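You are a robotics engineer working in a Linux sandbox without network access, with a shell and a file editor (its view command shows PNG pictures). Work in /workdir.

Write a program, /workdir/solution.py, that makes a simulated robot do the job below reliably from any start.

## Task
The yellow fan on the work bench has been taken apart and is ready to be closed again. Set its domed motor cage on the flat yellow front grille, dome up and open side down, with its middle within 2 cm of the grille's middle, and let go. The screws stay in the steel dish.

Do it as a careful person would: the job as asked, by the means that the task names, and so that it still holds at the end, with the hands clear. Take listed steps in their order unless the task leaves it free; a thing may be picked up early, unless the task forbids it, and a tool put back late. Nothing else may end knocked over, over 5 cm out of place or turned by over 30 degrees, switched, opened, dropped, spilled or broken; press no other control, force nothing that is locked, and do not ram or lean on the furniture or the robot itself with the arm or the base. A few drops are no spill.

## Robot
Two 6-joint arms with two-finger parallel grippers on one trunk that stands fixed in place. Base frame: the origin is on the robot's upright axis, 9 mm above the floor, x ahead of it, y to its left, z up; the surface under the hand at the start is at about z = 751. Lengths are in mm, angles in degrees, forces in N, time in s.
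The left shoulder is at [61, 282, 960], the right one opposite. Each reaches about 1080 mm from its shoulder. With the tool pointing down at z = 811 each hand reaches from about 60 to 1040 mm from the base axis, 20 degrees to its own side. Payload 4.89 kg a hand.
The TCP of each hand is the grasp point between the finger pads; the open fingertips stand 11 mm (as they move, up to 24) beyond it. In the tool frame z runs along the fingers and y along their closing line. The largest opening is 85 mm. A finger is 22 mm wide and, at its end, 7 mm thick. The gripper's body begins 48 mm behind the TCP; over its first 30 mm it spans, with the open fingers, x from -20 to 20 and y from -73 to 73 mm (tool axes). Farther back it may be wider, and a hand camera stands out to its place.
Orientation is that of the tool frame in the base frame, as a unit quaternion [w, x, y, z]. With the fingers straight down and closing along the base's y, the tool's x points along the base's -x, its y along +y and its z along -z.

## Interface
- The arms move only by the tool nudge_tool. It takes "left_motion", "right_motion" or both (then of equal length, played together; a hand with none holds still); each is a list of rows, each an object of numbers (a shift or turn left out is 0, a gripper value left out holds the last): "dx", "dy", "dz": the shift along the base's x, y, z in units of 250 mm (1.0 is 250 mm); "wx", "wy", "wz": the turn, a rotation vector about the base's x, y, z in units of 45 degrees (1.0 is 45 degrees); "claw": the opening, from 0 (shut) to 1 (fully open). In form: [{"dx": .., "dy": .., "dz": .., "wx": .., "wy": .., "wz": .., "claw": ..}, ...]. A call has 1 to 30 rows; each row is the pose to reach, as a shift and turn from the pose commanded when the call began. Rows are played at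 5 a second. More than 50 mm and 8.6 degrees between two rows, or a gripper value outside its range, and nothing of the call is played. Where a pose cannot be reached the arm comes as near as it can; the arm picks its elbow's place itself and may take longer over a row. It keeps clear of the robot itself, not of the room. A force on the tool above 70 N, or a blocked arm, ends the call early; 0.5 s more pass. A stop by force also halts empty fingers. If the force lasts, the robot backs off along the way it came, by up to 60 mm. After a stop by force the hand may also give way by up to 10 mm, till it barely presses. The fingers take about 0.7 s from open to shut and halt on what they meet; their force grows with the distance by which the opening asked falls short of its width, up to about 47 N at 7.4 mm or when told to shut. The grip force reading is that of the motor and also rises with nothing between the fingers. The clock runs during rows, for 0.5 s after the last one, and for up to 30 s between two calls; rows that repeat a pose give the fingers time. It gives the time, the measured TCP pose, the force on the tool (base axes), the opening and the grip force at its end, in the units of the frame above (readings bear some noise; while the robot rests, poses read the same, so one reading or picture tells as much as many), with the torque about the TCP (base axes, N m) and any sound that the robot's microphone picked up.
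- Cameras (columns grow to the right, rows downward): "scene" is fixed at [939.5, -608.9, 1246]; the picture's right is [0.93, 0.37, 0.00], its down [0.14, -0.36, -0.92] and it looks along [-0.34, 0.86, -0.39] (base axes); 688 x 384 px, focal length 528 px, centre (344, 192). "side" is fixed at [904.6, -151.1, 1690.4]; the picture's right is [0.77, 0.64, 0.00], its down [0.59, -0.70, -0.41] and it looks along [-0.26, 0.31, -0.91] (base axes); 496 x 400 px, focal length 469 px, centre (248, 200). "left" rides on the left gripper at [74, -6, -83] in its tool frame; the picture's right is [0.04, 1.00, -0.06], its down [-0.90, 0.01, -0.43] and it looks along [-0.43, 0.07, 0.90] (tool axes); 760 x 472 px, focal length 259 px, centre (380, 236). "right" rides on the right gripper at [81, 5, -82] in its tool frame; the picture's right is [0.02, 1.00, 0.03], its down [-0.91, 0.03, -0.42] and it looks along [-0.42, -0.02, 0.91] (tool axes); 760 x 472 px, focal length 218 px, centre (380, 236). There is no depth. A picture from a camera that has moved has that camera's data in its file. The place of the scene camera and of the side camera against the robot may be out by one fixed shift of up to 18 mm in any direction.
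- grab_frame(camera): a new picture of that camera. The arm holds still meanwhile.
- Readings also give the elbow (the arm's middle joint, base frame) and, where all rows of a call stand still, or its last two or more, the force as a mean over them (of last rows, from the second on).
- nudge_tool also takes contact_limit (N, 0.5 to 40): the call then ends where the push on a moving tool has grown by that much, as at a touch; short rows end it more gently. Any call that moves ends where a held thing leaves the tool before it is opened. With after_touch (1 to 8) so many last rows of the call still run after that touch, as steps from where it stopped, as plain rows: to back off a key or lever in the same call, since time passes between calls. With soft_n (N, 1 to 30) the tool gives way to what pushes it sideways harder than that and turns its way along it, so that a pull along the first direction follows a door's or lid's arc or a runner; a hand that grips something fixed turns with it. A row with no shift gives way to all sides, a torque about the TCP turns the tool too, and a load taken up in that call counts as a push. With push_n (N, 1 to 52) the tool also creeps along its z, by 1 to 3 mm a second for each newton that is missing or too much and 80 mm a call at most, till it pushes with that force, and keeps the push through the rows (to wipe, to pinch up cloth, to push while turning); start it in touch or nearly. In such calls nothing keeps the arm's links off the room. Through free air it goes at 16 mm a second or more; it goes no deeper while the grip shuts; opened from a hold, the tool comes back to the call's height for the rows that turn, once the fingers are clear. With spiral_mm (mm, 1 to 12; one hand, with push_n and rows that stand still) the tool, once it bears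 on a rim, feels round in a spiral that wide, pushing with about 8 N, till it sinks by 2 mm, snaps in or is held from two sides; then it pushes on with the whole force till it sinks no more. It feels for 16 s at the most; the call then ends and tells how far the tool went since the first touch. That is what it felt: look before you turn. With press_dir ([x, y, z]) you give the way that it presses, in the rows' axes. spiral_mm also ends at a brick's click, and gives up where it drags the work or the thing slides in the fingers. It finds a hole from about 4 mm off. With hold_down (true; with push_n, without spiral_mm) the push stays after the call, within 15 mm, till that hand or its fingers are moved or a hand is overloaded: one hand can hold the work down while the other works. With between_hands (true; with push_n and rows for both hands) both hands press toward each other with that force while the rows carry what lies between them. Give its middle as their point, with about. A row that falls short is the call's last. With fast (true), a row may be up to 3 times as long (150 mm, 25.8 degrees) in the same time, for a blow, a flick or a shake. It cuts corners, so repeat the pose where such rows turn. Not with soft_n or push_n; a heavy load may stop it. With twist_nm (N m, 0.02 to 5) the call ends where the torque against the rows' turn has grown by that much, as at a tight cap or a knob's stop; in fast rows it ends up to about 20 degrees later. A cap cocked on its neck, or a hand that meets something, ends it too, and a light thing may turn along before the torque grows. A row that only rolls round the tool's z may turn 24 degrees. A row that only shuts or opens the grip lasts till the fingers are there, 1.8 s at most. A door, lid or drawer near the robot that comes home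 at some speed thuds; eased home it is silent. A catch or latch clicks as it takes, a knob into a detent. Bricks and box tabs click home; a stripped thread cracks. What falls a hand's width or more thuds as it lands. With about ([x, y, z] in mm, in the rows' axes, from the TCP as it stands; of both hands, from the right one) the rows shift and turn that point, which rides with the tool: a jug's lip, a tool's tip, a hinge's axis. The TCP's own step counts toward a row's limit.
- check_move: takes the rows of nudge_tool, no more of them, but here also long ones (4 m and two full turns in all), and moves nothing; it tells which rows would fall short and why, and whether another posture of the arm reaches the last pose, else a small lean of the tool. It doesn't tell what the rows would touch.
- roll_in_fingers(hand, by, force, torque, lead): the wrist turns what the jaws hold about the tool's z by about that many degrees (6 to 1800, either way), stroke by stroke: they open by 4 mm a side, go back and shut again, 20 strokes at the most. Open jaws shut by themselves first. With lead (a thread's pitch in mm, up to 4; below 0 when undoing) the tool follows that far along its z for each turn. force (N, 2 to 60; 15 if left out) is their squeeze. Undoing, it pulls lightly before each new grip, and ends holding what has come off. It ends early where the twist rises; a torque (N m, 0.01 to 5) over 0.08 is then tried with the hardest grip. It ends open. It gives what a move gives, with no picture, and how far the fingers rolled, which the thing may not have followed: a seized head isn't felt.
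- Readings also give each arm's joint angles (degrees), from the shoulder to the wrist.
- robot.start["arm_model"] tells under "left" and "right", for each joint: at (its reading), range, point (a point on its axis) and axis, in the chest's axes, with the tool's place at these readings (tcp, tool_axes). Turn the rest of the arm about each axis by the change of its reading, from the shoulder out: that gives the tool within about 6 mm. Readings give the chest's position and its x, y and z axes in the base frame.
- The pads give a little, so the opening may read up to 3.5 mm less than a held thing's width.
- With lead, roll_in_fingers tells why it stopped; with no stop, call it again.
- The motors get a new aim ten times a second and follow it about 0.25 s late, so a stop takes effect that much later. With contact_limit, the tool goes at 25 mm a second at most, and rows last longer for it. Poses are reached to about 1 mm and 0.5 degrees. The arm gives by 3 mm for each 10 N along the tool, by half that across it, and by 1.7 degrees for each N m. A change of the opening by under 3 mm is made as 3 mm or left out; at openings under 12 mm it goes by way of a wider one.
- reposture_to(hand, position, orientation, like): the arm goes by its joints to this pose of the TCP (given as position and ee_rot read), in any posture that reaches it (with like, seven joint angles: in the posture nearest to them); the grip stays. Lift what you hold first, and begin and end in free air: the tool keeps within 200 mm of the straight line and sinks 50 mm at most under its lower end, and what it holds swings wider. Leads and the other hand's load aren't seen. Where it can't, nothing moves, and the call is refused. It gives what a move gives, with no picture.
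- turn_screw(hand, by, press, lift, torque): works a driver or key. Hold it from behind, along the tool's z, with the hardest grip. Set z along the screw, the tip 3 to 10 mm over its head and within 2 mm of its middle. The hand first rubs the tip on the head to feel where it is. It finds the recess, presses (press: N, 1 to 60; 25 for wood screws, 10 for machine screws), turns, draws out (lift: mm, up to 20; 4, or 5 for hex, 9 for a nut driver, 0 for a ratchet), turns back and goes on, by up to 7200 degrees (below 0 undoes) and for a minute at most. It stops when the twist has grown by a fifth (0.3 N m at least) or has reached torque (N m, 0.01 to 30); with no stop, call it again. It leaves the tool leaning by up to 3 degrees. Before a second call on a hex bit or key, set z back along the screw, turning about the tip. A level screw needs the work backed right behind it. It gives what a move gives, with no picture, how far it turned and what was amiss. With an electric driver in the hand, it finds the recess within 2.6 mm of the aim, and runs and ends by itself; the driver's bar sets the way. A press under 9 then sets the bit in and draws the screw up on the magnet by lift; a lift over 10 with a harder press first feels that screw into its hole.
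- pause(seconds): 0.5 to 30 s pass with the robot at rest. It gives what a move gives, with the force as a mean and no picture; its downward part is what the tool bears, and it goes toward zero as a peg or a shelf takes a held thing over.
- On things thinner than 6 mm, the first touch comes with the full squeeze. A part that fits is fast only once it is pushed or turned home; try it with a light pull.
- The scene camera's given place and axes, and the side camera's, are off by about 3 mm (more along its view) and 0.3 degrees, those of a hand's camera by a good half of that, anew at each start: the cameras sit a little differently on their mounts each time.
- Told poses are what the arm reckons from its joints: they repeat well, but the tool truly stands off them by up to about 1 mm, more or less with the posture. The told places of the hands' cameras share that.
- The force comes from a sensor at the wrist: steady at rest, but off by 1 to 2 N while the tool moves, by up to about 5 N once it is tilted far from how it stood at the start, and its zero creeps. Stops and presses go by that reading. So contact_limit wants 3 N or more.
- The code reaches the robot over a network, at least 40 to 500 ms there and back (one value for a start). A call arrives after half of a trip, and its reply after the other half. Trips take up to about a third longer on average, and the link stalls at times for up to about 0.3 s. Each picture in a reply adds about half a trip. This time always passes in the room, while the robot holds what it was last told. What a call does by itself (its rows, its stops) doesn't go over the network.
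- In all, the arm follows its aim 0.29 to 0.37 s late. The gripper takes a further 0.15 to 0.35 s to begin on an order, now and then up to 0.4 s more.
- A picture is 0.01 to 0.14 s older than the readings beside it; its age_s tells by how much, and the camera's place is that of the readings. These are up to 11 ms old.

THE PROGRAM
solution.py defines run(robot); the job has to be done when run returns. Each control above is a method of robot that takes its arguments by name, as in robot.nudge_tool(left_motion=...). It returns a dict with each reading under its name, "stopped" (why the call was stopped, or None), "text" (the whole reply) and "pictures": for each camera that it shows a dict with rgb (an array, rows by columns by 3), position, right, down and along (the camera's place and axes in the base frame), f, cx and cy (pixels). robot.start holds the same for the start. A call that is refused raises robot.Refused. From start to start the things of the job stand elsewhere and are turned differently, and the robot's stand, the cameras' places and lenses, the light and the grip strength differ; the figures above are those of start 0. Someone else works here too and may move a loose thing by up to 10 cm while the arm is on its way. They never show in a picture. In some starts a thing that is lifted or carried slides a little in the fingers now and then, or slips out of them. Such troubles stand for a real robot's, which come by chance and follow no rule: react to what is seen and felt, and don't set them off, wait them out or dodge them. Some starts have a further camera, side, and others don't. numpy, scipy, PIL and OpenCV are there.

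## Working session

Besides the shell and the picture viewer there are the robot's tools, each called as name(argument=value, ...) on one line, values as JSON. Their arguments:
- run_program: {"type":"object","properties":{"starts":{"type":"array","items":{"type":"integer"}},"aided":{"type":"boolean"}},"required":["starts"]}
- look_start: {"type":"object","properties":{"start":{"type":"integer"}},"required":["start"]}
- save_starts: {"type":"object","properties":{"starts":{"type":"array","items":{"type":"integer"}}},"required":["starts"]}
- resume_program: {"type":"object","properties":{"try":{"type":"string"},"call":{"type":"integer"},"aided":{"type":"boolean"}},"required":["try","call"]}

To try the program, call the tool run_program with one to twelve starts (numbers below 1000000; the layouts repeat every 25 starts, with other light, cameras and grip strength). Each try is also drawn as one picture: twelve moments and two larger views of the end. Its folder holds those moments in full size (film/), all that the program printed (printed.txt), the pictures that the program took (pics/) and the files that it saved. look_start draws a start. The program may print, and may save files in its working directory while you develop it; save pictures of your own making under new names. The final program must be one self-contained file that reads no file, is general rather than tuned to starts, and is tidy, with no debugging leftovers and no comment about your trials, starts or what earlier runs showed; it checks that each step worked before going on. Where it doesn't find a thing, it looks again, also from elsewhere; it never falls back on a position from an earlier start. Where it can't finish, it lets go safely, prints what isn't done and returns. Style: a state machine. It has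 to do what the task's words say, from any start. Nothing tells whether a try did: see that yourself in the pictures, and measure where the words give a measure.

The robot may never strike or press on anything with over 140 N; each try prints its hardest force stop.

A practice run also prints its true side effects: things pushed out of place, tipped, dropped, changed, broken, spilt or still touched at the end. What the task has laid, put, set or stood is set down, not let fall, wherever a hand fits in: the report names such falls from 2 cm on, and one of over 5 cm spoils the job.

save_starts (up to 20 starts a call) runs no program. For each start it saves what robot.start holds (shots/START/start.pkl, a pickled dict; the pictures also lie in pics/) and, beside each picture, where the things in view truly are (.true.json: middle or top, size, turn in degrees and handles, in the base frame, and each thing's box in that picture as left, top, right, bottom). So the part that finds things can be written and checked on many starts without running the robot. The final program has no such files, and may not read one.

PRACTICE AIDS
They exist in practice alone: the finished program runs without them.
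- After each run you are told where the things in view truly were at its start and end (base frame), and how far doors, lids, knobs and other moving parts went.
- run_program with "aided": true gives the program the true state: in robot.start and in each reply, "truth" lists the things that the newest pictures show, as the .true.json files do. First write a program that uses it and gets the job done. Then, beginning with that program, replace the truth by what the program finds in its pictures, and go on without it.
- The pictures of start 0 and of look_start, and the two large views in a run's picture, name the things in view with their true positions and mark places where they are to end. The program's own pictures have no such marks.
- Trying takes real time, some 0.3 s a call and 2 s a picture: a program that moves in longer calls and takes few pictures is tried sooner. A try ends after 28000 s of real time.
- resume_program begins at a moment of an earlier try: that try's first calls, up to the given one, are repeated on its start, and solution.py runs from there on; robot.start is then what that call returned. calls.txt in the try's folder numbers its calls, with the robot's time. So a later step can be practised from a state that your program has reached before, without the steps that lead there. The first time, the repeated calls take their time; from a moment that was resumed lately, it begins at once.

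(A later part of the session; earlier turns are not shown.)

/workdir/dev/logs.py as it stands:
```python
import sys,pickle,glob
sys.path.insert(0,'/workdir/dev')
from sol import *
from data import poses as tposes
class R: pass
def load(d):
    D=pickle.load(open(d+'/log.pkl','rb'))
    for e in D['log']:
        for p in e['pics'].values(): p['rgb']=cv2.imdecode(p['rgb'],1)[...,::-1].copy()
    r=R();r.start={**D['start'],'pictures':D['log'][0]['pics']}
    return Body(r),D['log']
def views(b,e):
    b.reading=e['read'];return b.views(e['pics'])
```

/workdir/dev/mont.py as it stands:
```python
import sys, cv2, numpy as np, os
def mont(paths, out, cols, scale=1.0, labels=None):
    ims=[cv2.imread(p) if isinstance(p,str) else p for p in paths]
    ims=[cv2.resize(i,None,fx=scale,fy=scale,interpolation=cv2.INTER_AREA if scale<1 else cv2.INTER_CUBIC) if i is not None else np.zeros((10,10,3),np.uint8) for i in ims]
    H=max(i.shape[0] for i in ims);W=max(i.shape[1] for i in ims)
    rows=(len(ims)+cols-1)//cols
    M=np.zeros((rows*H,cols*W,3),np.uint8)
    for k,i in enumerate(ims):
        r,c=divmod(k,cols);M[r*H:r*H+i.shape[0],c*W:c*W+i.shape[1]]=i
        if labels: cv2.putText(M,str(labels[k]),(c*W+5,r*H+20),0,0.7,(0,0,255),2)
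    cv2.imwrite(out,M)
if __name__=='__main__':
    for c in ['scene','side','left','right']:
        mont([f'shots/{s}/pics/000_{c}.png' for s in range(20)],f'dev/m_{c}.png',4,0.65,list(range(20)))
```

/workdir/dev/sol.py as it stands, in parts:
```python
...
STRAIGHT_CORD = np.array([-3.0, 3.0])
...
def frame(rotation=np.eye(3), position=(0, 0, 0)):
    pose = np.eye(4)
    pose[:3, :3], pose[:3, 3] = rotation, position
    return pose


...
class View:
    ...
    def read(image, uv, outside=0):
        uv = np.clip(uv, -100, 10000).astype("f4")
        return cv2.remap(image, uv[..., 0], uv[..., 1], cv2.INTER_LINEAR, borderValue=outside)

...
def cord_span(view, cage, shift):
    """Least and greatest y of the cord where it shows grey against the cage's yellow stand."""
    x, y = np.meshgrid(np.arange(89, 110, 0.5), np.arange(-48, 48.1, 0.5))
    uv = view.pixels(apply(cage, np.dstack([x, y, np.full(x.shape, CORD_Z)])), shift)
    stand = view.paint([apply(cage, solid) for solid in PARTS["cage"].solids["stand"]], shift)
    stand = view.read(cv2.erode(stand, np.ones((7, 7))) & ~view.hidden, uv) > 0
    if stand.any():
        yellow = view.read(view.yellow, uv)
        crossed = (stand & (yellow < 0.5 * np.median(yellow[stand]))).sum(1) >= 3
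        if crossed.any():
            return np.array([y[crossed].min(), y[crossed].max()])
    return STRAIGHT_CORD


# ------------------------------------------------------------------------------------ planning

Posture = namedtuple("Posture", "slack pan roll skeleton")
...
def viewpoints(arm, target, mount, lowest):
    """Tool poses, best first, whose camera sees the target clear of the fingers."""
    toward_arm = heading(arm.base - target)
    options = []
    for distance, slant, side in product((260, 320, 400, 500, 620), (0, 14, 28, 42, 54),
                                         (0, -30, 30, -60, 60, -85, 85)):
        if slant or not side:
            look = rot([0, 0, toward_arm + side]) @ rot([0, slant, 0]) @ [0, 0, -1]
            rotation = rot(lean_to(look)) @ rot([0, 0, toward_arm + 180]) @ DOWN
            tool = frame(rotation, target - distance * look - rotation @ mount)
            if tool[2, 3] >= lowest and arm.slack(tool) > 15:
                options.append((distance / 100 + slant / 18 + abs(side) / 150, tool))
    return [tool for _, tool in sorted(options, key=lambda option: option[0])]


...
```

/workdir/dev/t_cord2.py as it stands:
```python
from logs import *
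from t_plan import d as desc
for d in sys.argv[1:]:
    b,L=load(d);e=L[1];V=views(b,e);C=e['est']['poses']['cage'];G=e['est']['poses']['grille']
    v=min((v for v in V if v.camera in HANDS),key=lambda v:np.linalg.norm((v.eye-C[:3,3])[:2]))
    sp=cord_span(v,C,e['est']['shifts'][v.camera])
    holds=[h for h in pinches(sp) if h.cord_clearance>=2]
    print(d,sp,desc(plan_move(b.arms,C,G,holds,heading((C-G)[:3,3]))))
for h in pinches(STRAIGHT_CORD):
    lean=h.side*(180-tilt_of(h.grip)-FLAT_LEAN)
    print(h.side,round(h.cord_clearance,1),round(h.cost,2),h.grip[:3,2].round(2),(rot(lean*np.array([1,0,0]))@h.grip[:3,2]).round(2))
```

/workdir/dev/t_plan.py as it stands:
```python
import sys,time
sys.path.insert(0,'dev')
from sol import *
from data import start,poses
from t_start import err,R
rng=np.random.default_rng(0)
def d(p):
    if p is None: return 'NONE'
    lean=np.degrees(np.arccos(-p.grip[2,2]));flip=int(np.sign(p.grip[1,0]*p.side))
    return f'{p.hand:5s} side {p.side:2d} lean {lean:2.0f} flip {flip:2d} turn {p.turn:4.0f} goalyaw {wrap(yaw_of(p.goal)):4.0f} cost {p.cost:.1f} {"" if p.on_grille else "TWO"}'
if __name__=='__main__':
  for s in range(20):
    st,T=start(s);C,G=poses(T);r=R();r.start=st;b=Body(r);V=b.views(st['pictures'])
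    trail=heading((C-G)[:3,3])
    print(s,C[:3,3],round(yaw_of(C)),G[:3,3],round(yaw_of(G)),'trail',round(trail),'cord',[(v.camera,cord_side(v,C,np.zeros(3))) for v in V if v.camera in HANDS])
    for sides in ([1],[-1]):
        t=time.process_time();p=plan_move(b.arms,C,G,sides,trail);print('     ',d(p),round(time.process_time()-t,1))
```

View /workdir/dev/a.png

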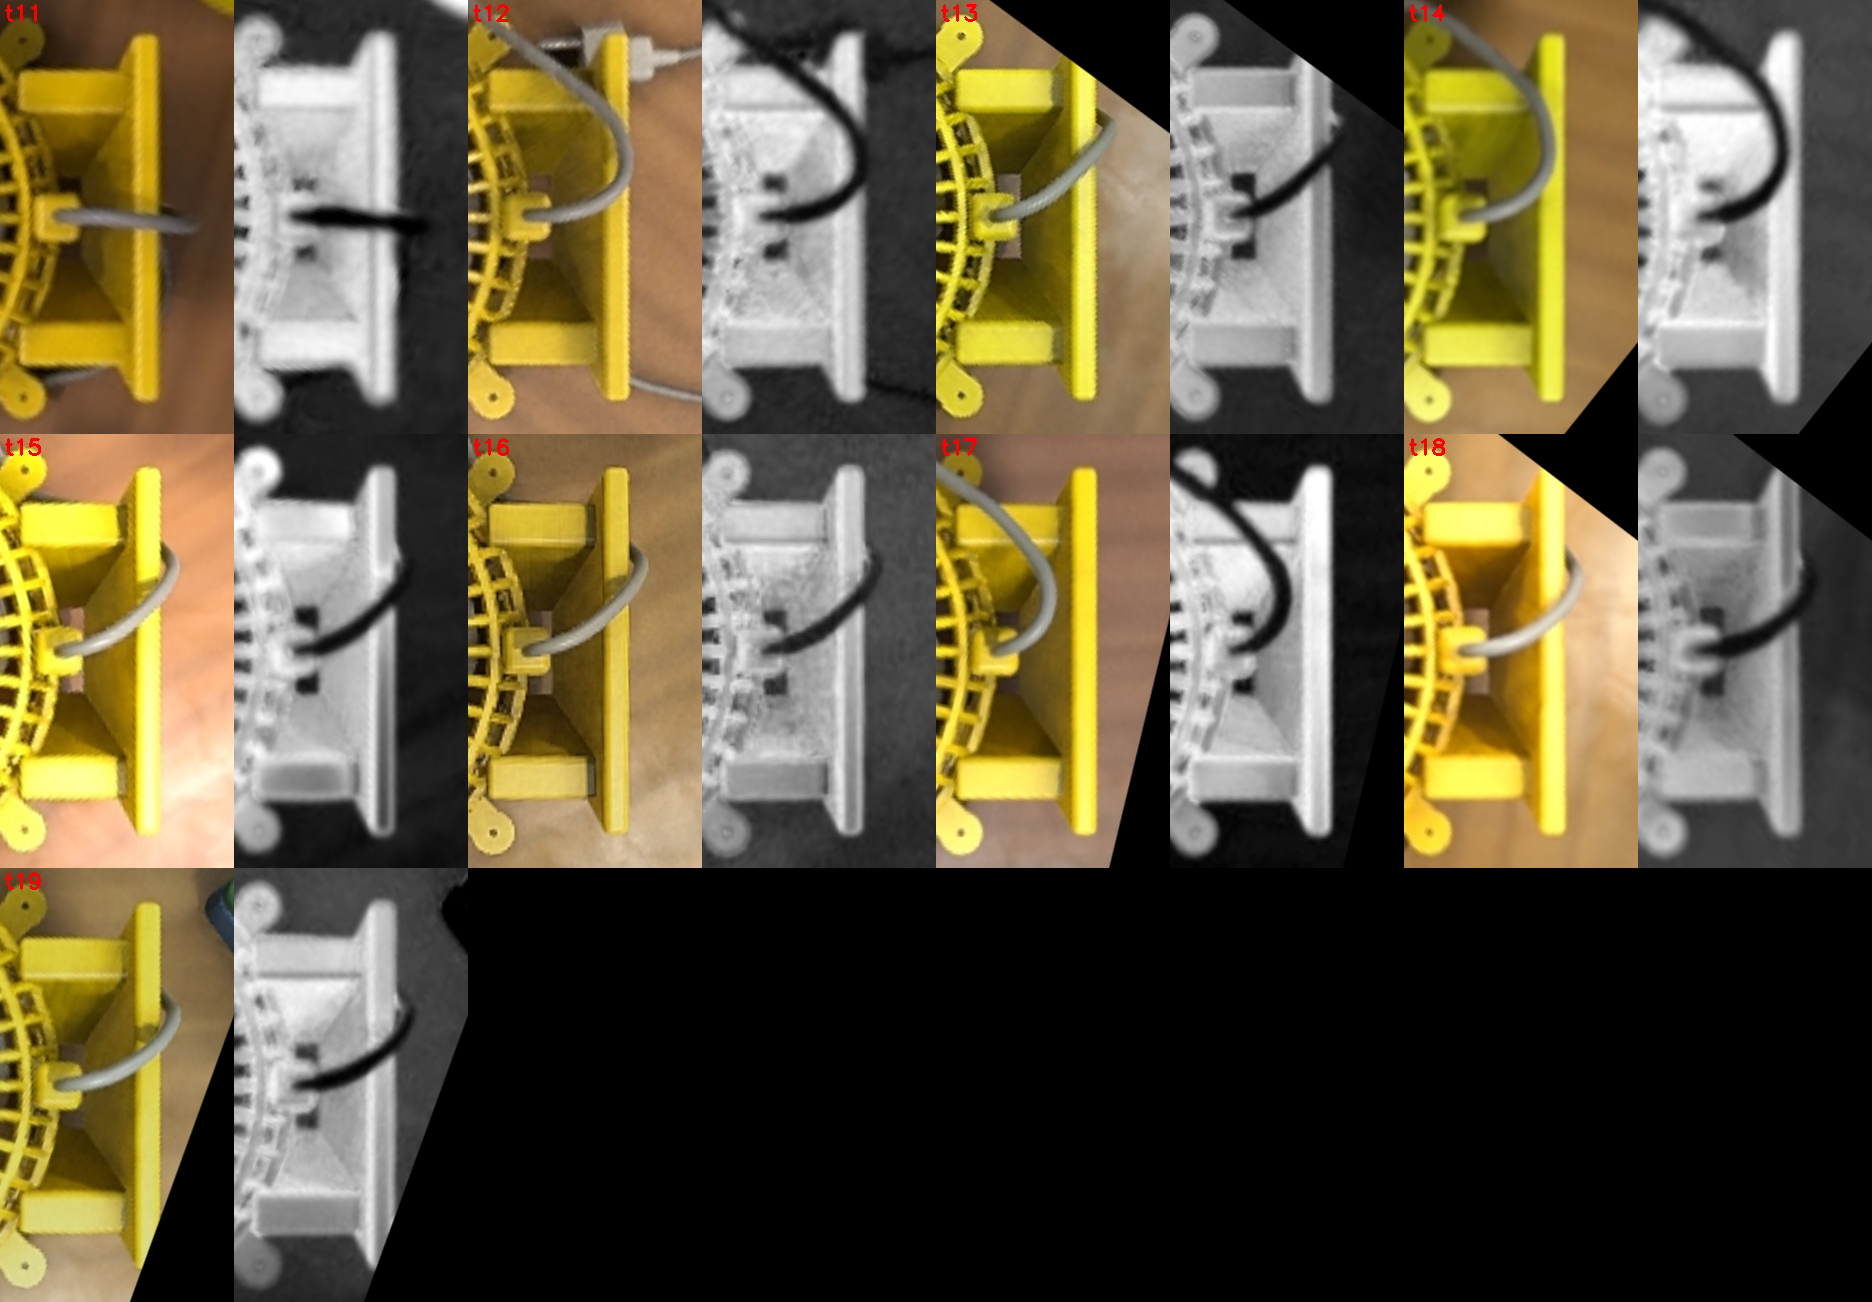

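```bash
cd /workdir && awk '/state: align/,0' runs/012_start10/trace.txt | grep -v "plug \[" | cut -c1-150; ls runs/012_start10/pics | grep png | tail -8 | tr '\n' ' '; python - <<'E'
import sys; sys.path.insert(0,'dev')
from mont import mont
import cv2,glob
P=sorted(glob.glob('runs/012_start10/pics/*.png'))[-8:]
mont(P,'dev/a.png',3,0.85,[p[-13:] for p in P])
E
```

```text
state: align
      #42 nudge t=59.8 left n=16 p=[788.2, 329.7, 1090.8] F=[-0.2, 0.2, 2.7] T=[0.22, 0.23, -0.05] w=85.3 roll=-28.8  
      see cage (943.3 68.7 813.1 yaw -138.8 tilt 0.4) 0.87 err [-0.7  0.5  1.1] 0.2 true tilt 0.6 cpu 0.3
      see grille (943.6 66.2 753.4 yaw 40.4 tilt 0.2) 0.94 err [-1.4  1.2  1.4] 0.4 true tilt 0.0 cpu 0.3
      #47 nudge t=62.5 right n=3 p=[851.5, 13.3, 904.5] F=[-0.6, -1.0, -2.8] T=[0.11, 0.3, 0.13] w=8.1 roll=75.4  
state: align
      see cage (945.2 64.4 794.5 yaw -139.2 tilt 1.2) 0.88 err [ 1.2 -0.6 -1.5] 0.8 true tilt 0.0 cpu 0.3
      see grille (943.8 66.5 751.8 yaw 40.7 tilt 0.2) 0.93 err [-1.2  1.5 -0.2] 0.7 true tilt 0.0 cpu 0.3
      #52 nudge t=64.8 right n=1 p=[851.7, 13.8, 905.3] F=[-0.2, -1.0, -2.9] T=[0.07, 0.33, 0.11] w=8.1 roll=75.2  
state: align
      see cage (943.1 69.0 795.7 yaw -139.3 tilt 0.9) 0.9 err [-0.5  0.5 -1.3] 0.7 true tilt 2.1 cpu 0.3
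      see grille (943.4 67.0 753.0 yaw 40.7 tilt 0.2) 0.92 err [-1.6  2.   1. ] 0.7 true tilt 0.0 cpu 0.3
      #57 nudge t=67.2 right n=1 p=[850.5, 14.0, 906.1] F=[0.0, -1.2, -3.8] T=[0.06, 0.34, 0.1] w=8.1 roll=75.3  
state: align
      see cage (943.1 67.2 796.0 yaw -139.2 tilt 0.3) 0.89 err [ 0.3  0.  -1. ] 0.8 true tilt 0.8 cpu 0.3
      see grille (943.5 67.0 752.9 yaw 40.7 tilt 0.2) 0.94 err [-1.5  2.   0.9] 0.7 true tilt 0.0 cpu 0.3
state: lower
      #62 nudge t=73.2 right n=21 p=[851.0, 13.7, 879.8] F=[0.3, -1.2, -0.6] T=[0.21, 0.24, 0.13] w=8.1 roll=75.2 stopped in row 20 (right hand): the 
      see cage (944.4 67.0 770.3 yaw -139.4 tilt 0.3) 0.83 err [ 0.6 -0.4 -0.7] -0.4 true tilt 1.3 cpu 0.3
      see grille (943.4 67.1 754.5 yaw 40.6 tilt 0.2) 0.96 err [-1.6  2.1  2.5] 0.6 true tilt 0.0 cpu 0.3
  the middles are 8.5 mm apart, the axes 0.9 mm; the cage is -4.2 mm over its seat and tilted by 0.3 degrees
state: release
      #67 nudge t=76.8 right n=2 p=[849.3, 12.5, 879.4] F=[0.1, -1.3, 1.4] T=[0.29, 0.02, 0.12] w=15.7 roll=75.2  
state: withdraw
      #68 nudge t=77.8 right n=1 p=[849.2, 12.4, 879.4] F=[0.0, -1.2, 1.8] T=[0.29, 0.03, 0.11] w=15.7 roll=75.2  
      #69 pause t=79.0 right n=0 p=[849.2, 12.4, 879.4] F=[0.1, -1.2, 1.7] T=[0.28, 0.03, 0.11] w=15.7 roll=75.2  
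      #70 nudge t=80.8 right n=5 p=[835.9, 26.5, 914.3] F=[0.3, -1.8, 0.4] T=[0.35, -0.06, 0.11] w=15.7 roll=76.6  
      #71 pause t=82.0 right n=0 p=[836.0, 26.4, 914.5] F=[-0.3, -1.9, 1.0] T=[0.36, -0.08, 0.13] w=15.7 roll=76.6  
      #72 nudge t=84.0 right n=6 p=[823.7, 41.0, 949.8] F=[0.5, -1.4, 0.4] T=[0.25, 0.07, 0.08] w=15.1 roll=78.0  
      #73 pause t=85.2 right n=0 p=[823.8, 41.1, 949.8] F=[0.5, -1.5, 0.4] T=[0.26, 0.06, 0.08] w=15.1 roll=78.0  
state: inspect
      #74 nudge t=90.4 right n=22 p=[890.6, 31.4, 1051.1] F=[-0.8, 0.0, 1.9] T=[0.0, -0.02, 0.03] w=85.3 roll=-8.1  
      #75 nudge t=92.1 left n=4 p=[837.1, 266.9, 1031.8] F=[0.3, 0.5, 2.8] T=[0.2, 0.27, -0.1] w=85.3 roll=-19.9  
      see cage (942.1 70.1 773.6 yaw -140.6 tilt 4.5) 0.94 err [-1.2  1.9  2.6] -0.6 true tilt 4.1 cpu 0.7
      see grille (943.5 66.3 752.6 yaw 40.6 tilt 0.2) 0.96 err [-1.5  1.3  0.6] 0.6 true tilt 0.0 cpu 0.7
  the middles are 8.8 mm apart, the axes 3.1 mm; the cage is +0.9 mm over its seat and tilted by 4.5 degrees
state: finish
Done: the motor cage is seated on the grille and the hands are clear.
070_scene.png 071_right.png 072_left.png 073_side.png 086_scene.png 087_right.png 088_left.png 089_side.png 
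```

View /workdir/dev/a.png

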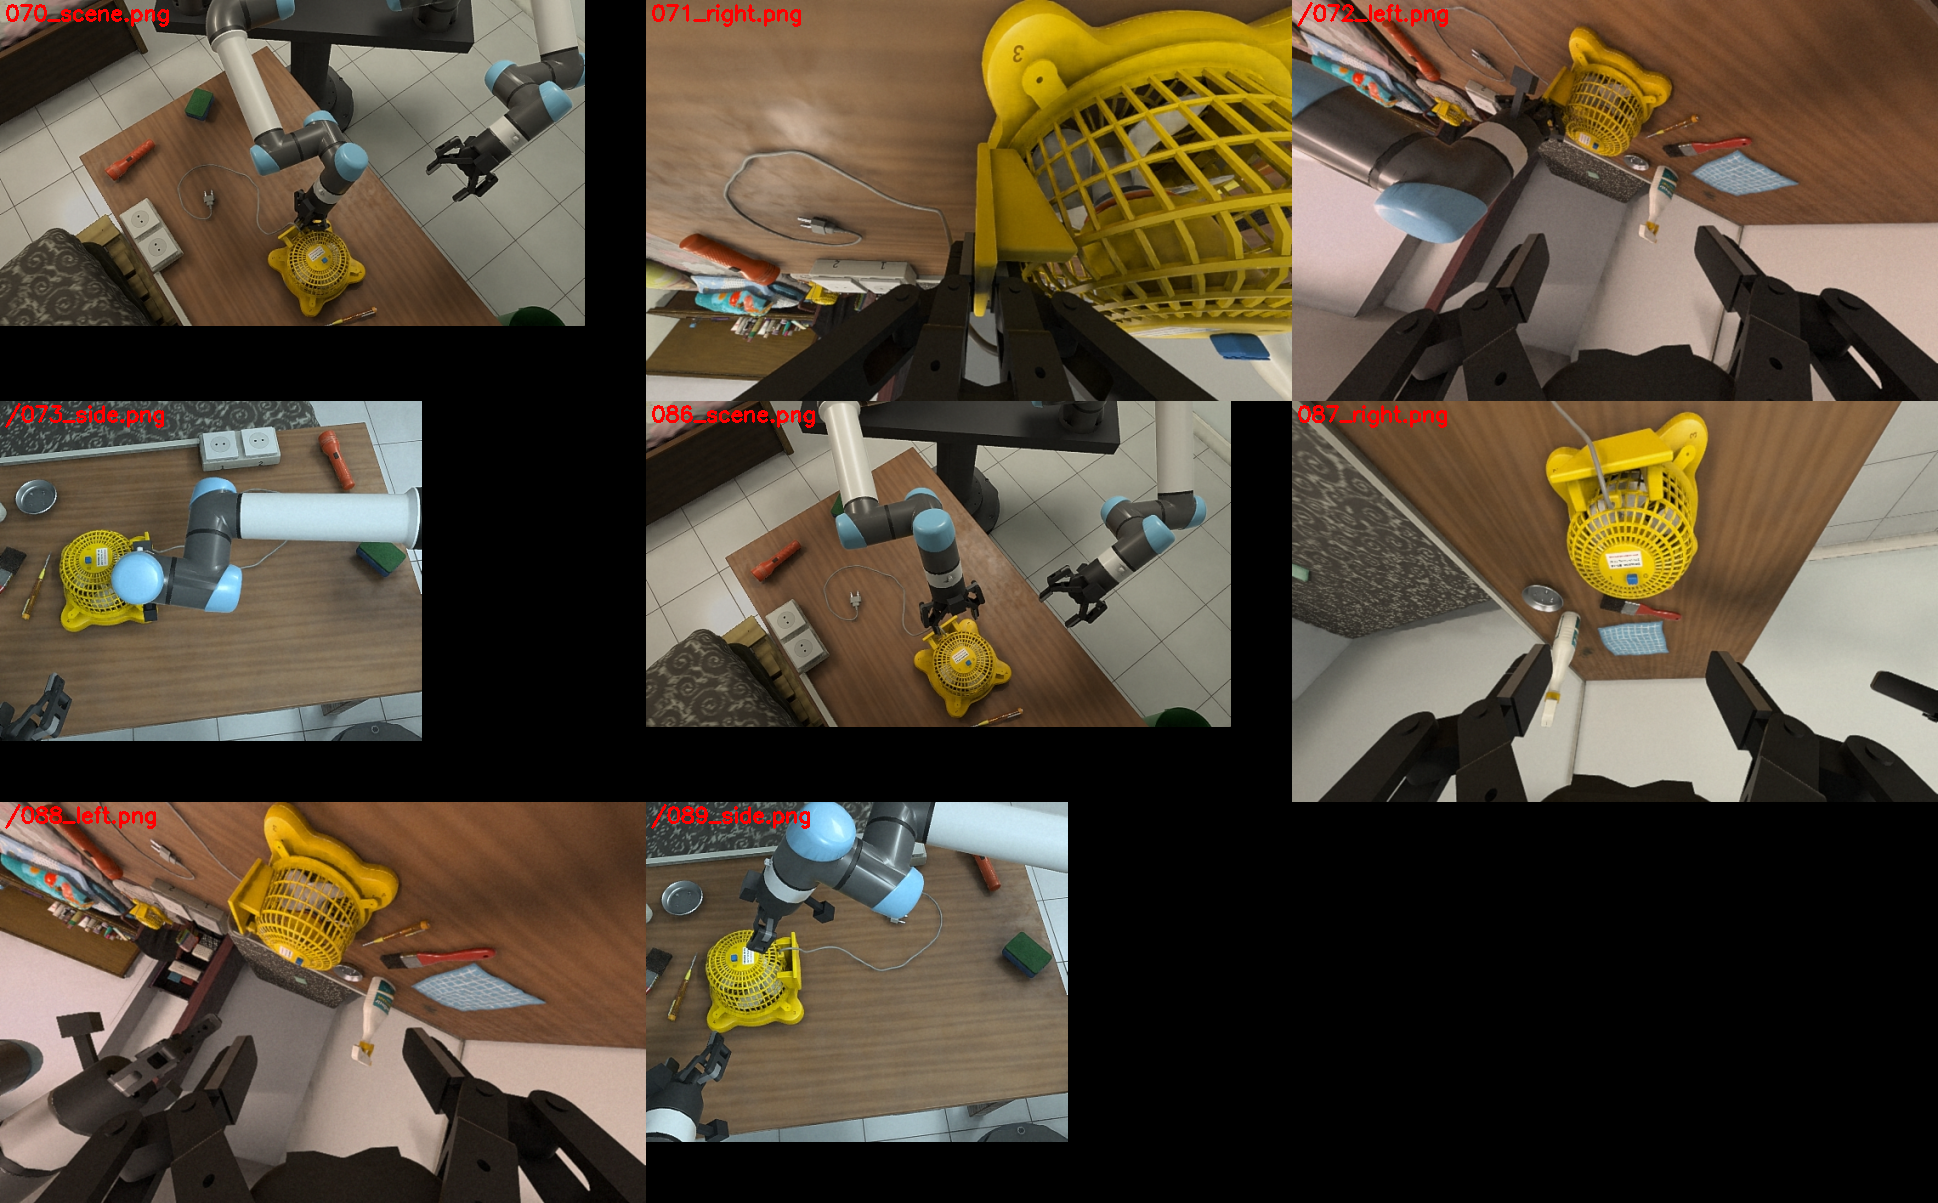

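```bash
cd /workdir && export OMP_NUM_THREADS=1 OPENBLAS_NUM_THREADS=1 && python - <<'E'
s=open('dev/sol.py').read()
def rep(a,b,n=1):
    global s
    assert s.count(a)==n,(s.count(a),a)
    s=s.replace(a,b)
rep('''    if stand.any():
        yellow = view.read(view.yellow, uv)
        crossed = (stand & (yellow < 0.5 * np.median(yellow[stand]))).sum(1) >= 3
        if crossed.any():
            return np.array([y[crossed].min(), y[crossed].max()])
    return STRAIGHT_CORD
''','''    yellow = view.read(view.yellow, uv)
    grey = stand & (yellow < 0.4 * np.median(yellow[stand])) if stand.any() else stand
    count, patches = cv2.connectedComponents(grey.astype(np.uint8))
    patches = [patch for patch in (patches == label for label in range(1, count)) if patch.sum() > 30]
    if not patches:
        return STRAIGHT_CORD
    cord = min(patches, key=lambda patch: np.hypot(x[patch] - 75, y[patch]).min())
    return np.array([y[cord].min(), y[cord].max()])
''')
rep('''    """Least and greatest y of the cord where it shows grey against the cage's yellow stand."""''',
'''    """Least and greatest y of the cord: the grey patch on the yellow stand nearest its outlet."""''')
rep('''            tool = frame(rotation, target - distance * look - rotation @ mount)
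''','''            tool = frame(rotation, target - rotation @ (mount + [-distance / 8, 0, distance]))
''')
open('dev/sol.py','w').write(s)
E
python dev/t_cord2.py runs/012_start{11,12,13,14,15,16,17,18,19} runs/007_start{1,2,3,4,5,6,7,8,9,10} | head -19; awk '/state: lift/,/state: choose/' runs/012_start16/trace.txt | grep -v "plug \[" | cut -c1-150 | head -48
```

```text
runs/012_start11 [-3.  3.] left  side -1 lean 20 flip  1 turn -106 goalyaw  -94 cost 1.8 
runs/012_start12 [-1. 11.] left  side -1 lean 20 flip  1 turn  -37 goalyaw -137 cost 0.9 
runs/012_start13 [ 2.  19.5] right side -1 lean 20 flip  1 turn   73 goalyaw -142 cost 0.8 
runs/012_start14 [-0.5 41.5] left  side -1 lean 20 flip  1 turn  -15 goalyaw -137 cost 0.6 
runs/012_start15 [ 0.5 17. ] left  side -1 lean 30 flip  1 turn   32 goalyaw -141 cost 0.9 
runs/012_start16 [ 1.  17.5] left  side -1 lean 20 flip  1 turn   25 goalyaw -134 cost 0.5 
runs/012_start17 [ 3. 29.] left  side -1 lean 20 flip  1 turn    3 goalyaw -132 cost 0.1 
runs/012_start18 [-1.  13.5] left  side -1 lean 20 flip  1 turn   83 goalyaw -131 cost 1.2 
runs/012_start19 [-0.5 12.5] left  side -1 lean 20 flip  1 turn    5 goalyaw -139 cost 0.6 
runs/007_start1 [0.5 6. ] left  side -1 lean 30 flip  1 turn  -85 goalyaw -129 cost 2.8 
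runs/007_start2 [ 0. 14.] left  side -1 lean 20 flip  1 turn   80 goalyaw -135 cost 1.1 
runs/007_start3 [-3.5  2. ] right side -1 lean 20 flip  1 turn -118 goalyaw -133 cost 1.9 
runs/007_start4 [-1.5 11. ] left  side -1 lean 20 flip  1 turn  -45 goalyaw -129 cost 1.1 
runs/007_start5 [2. 7.] left  side -1 lean 20 flip  1 turn  -75 goalyaw -133 cost 1.2 
runs/007_start6 [-42.   -0.5] right side  1 lean 20 flip  1 turn  125 goalyaw -179 cost 4.1 
runs/007_start7 [-2.  2.] right side -1 lean 30 flip  1 turn -172 goalyaw -141 cost 3.4 
runs/007_start8 [ 2. 18.] left  side -1 lean 20 flip  1 turn   96 goalyaw -130 cost 1.0 
runs/007_start9 [-3.   2.5] right side -1 lean 30 flip  1 turn -122 goalyaw -131 cost 3.4 
runs/007_start10 [-3.  2.] right side -1 lean 30 flip  1 turn -112 goalyaw -140 cost 3.3 
state: lift
      #18 nudge t=31.4 left n=7 p=[558.6, -154.2, 909.7] F=[0.1, 0.2, -3.6] T=[-0.07, 0.36, 0.0] w=8.0 roll=-32.5  
      #19 pause t=32.6 left n=0 p=[558.5, -154.2, 909.5] F=[0.0, 0.0, -3.5] T=[-0.03, 0.38, 0.02] w=8.0 roll=-32.5  
      see cage (663.8 -133.7 791.1 yaw -159.7 tilt 1.8) 0.9 err [2.2 1.8 1.1] 0.3 true tilt 2.1 cpu 0.8
      see grille (949.9 82.0 761.3 yaw 45.9 tilt 0.0) 0.94 err [-0.1  0.   6.3] -0.1 true tilt 0.0 cpu 0.8
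state: turn
      #24 nudge t=37.0 left n=7 p=[574.4, -196.6, 920.6] F=[0.1, 0.6, -2.7] T=[-0.24, 0.38, 0.0] w=8.0 roll=-3.3  
state: carry
      see cage (661.0 -131.7 795.8 yaw -134.0 tilt 2.1) 0.89 err [1.5 1.8 0.8] 0.0 true tilt 2.4 cpu 0.8
      see grille (949.9 82.5 758.4 yaw 46.0 tilt 0.0) 0.95 err [-0.1  0.5  3.4] 0.0 true tilt 0.0 cpu 0.8
  trouble: the cage has slid far down in the fingers
state: carry
      see cage (660.8 -131.6 795.8 yaw -133.9 tilt 2.1) 0.89 err [1.4 1.8 1.8] 0.1 true tilt 2.4 cpu 0.3
      see grille (949.8 82.6 758.5 yaw 46.0 tilt 0.0) 0.94 err [-0.2  0.6  3.5] 0.0 true tilt 0.0 cpu 0.3
      #33 nudge t=42.2 left n=4 p=[571.2, -193.9, 925.0] F=[0.3, 0.3, -2.2] T=[-0.18, 0.41, -0.02] w=8.0 roll=-3.4  
state: put_down
      #34 nudge t=47.3 left n=22 p=[571.5, -193.7, 880.2] F=[0.5, -0.3, -1.0] T=[-0.08, 0.25, -0.02] w=8.0 roll=-3.5 stopped in row 22 (left hand): th
state: release
      #35 nudge t=48.8 left n=2 p=[569.7, -194.9, 879.7] F=[0.9, 0.8, 1.8] T=[-0.03, 0.16, -0.04] w=14.4 roll=-3.3  
state: withdraw
      #36 nudge t=49.8 left n=1 p=[569.6, -194.8, 879.8] F=[0.9, 0.7, 1.9] T=[-0.01, 0.15, -0.03] w=14.4 roll=-3.3  
      #37 pause t=51.0 left n=0 p=[569.6, -194.8, 879.8] F=[0.9, 0.6, 2.0] T=[0.01, 0.16, -0.03] w=14.4 roll=-3.3  
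      #38 nudge t=52.9 left n=5 p=[557.2, -184.4, 916.9] F=[0.7, -0.4, 1.2] T=[0.09, 0.11, 0.0] w=14.4 roll=-3.3  
      #39 pause t=54.1 left n=0 p=[557.3, -184.4, 916.7] F=[0.4, -0.2, 1.2] T=[0.06, 0.08, 0.01] w=14.4 roll=-3.3  
      #40 nudge t=56.0 left n=5 p=[545.6, -173.7, 953.0] F=[0.4, 0.3, 0.7] T=[-0.03, 0.05, -0.03] w=14.4 roll=-3.3  
      #41 pause t=57.2 left n=0 p=[545.7, -173.8, 953.0] F=[0.5, 0.2, 0.7] T=[-0.01, 0.06, -0.01] w=14.4 roll=-3.3  
state: inspect
      #42 nudge t=59.1 left n=5 p=[654.6, -189.3, 1035.1] F=[0.2, 0.5, 0.3] T=[-0.08, 0.02, -0.02] w=85.2 roll=-9.4  
      see cage (658.7 -133.7 756.5 yaw -167.8 tilt 0.2) 0.86 err [1.7 1.3 1.5] 0.2 true tilt 0.0 cpu 0.7
      see grille (950.5 83.6 758.9 yaw 46.1 tilt 0.1) 0.98 err [0.5 1.6 3.9] 0.1 true tilt 0.0 cpu 0.7
state: inspect
      #47 nudge t=62.2 left n=1 p=[638.6, -168.7, 1035.1] F=[0.4, 0.4, 0.8] T=[-0.03, 0.06, 0.0] w=85.2 roll=-9.9  
      see cage (658.7 -133.7 756.3 yaw -167.9 tilt 0.1) 0.88 err [1.7 1.3 1.3] 0.1 true tilt 0.0 cpu 0.3
      see grille (950.3 83.6 758.9 yaw 46.1 tilt 0.1) 0.98 err [0.3 1.6 3.9] 0.1 true tilt 0.0 cpu 0.3
  the middles are 372.0 mm apart, the axes 363.7 mm; the cage is -22.7 mm over its seat and tilted by 0.1 degrees
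state: choose
state: lift
      #62 nudge t=80.3 left n=7 p=[553.6, -140.4, 909.7] F=[0.0, 0.1, -3.4] T=[0.02, 0.35, 0.02] w=8.0 roll=-42.4  
      #63 pause t=81.5 left n=0 p=[553.6, -140.5, 909.8] F=[0.0, -0.2, -3.6] T=[0.04, 0.36, 0.02] w=8.0 roll=-42.4  
      see cage (660.5 -138.3 800.3 yaw -168.0 tilt 0.9) 0.9 err [1.9 1.7 1.3] -0.0 true tilt 1.1 cpu 0.3
      see grille (949.9 82.2 761.3 yaw 46.0 tilt 0.1) 0.96 err [-0.1  0.2  6.3] -0.0 true tilt 0.0 cpu 0.3
state: turn
      #68 nudge t=85.7 left n=8 p=[571.7, -201.2, 912.0] F=[-0.3, 1.1, -3.2] T=[-0.31, 0.31, -0.02] w=8.0 roll=-3.4  
state: carry
      see cage (660.9 -140.0 803.3 yaw -134.4 tilt 0.5) 0.88 err [1.1 2.  1.3] -0.4 true tilt 0.6 cpu 0.3
      see grille (949.7 82.8 758.8 yaw 46.0 tilt 0.1) 0.96 err [-0.3  0.8  3.8] 0.0 true tilt 0.0 cpu 0.3
      #73 nudge t=90.6 left n=12 p=[689.5, -110.3, 909.1] F=[0.2, -0.2, -2.8] T=[-0.14, 0.38, 0.0] w=8.0 roll=-14.1  
state: carry
```

```bash
cd /workdir && cat dev/sol.py dev/wrap.py > solution.py
```

```text
(no output)
```

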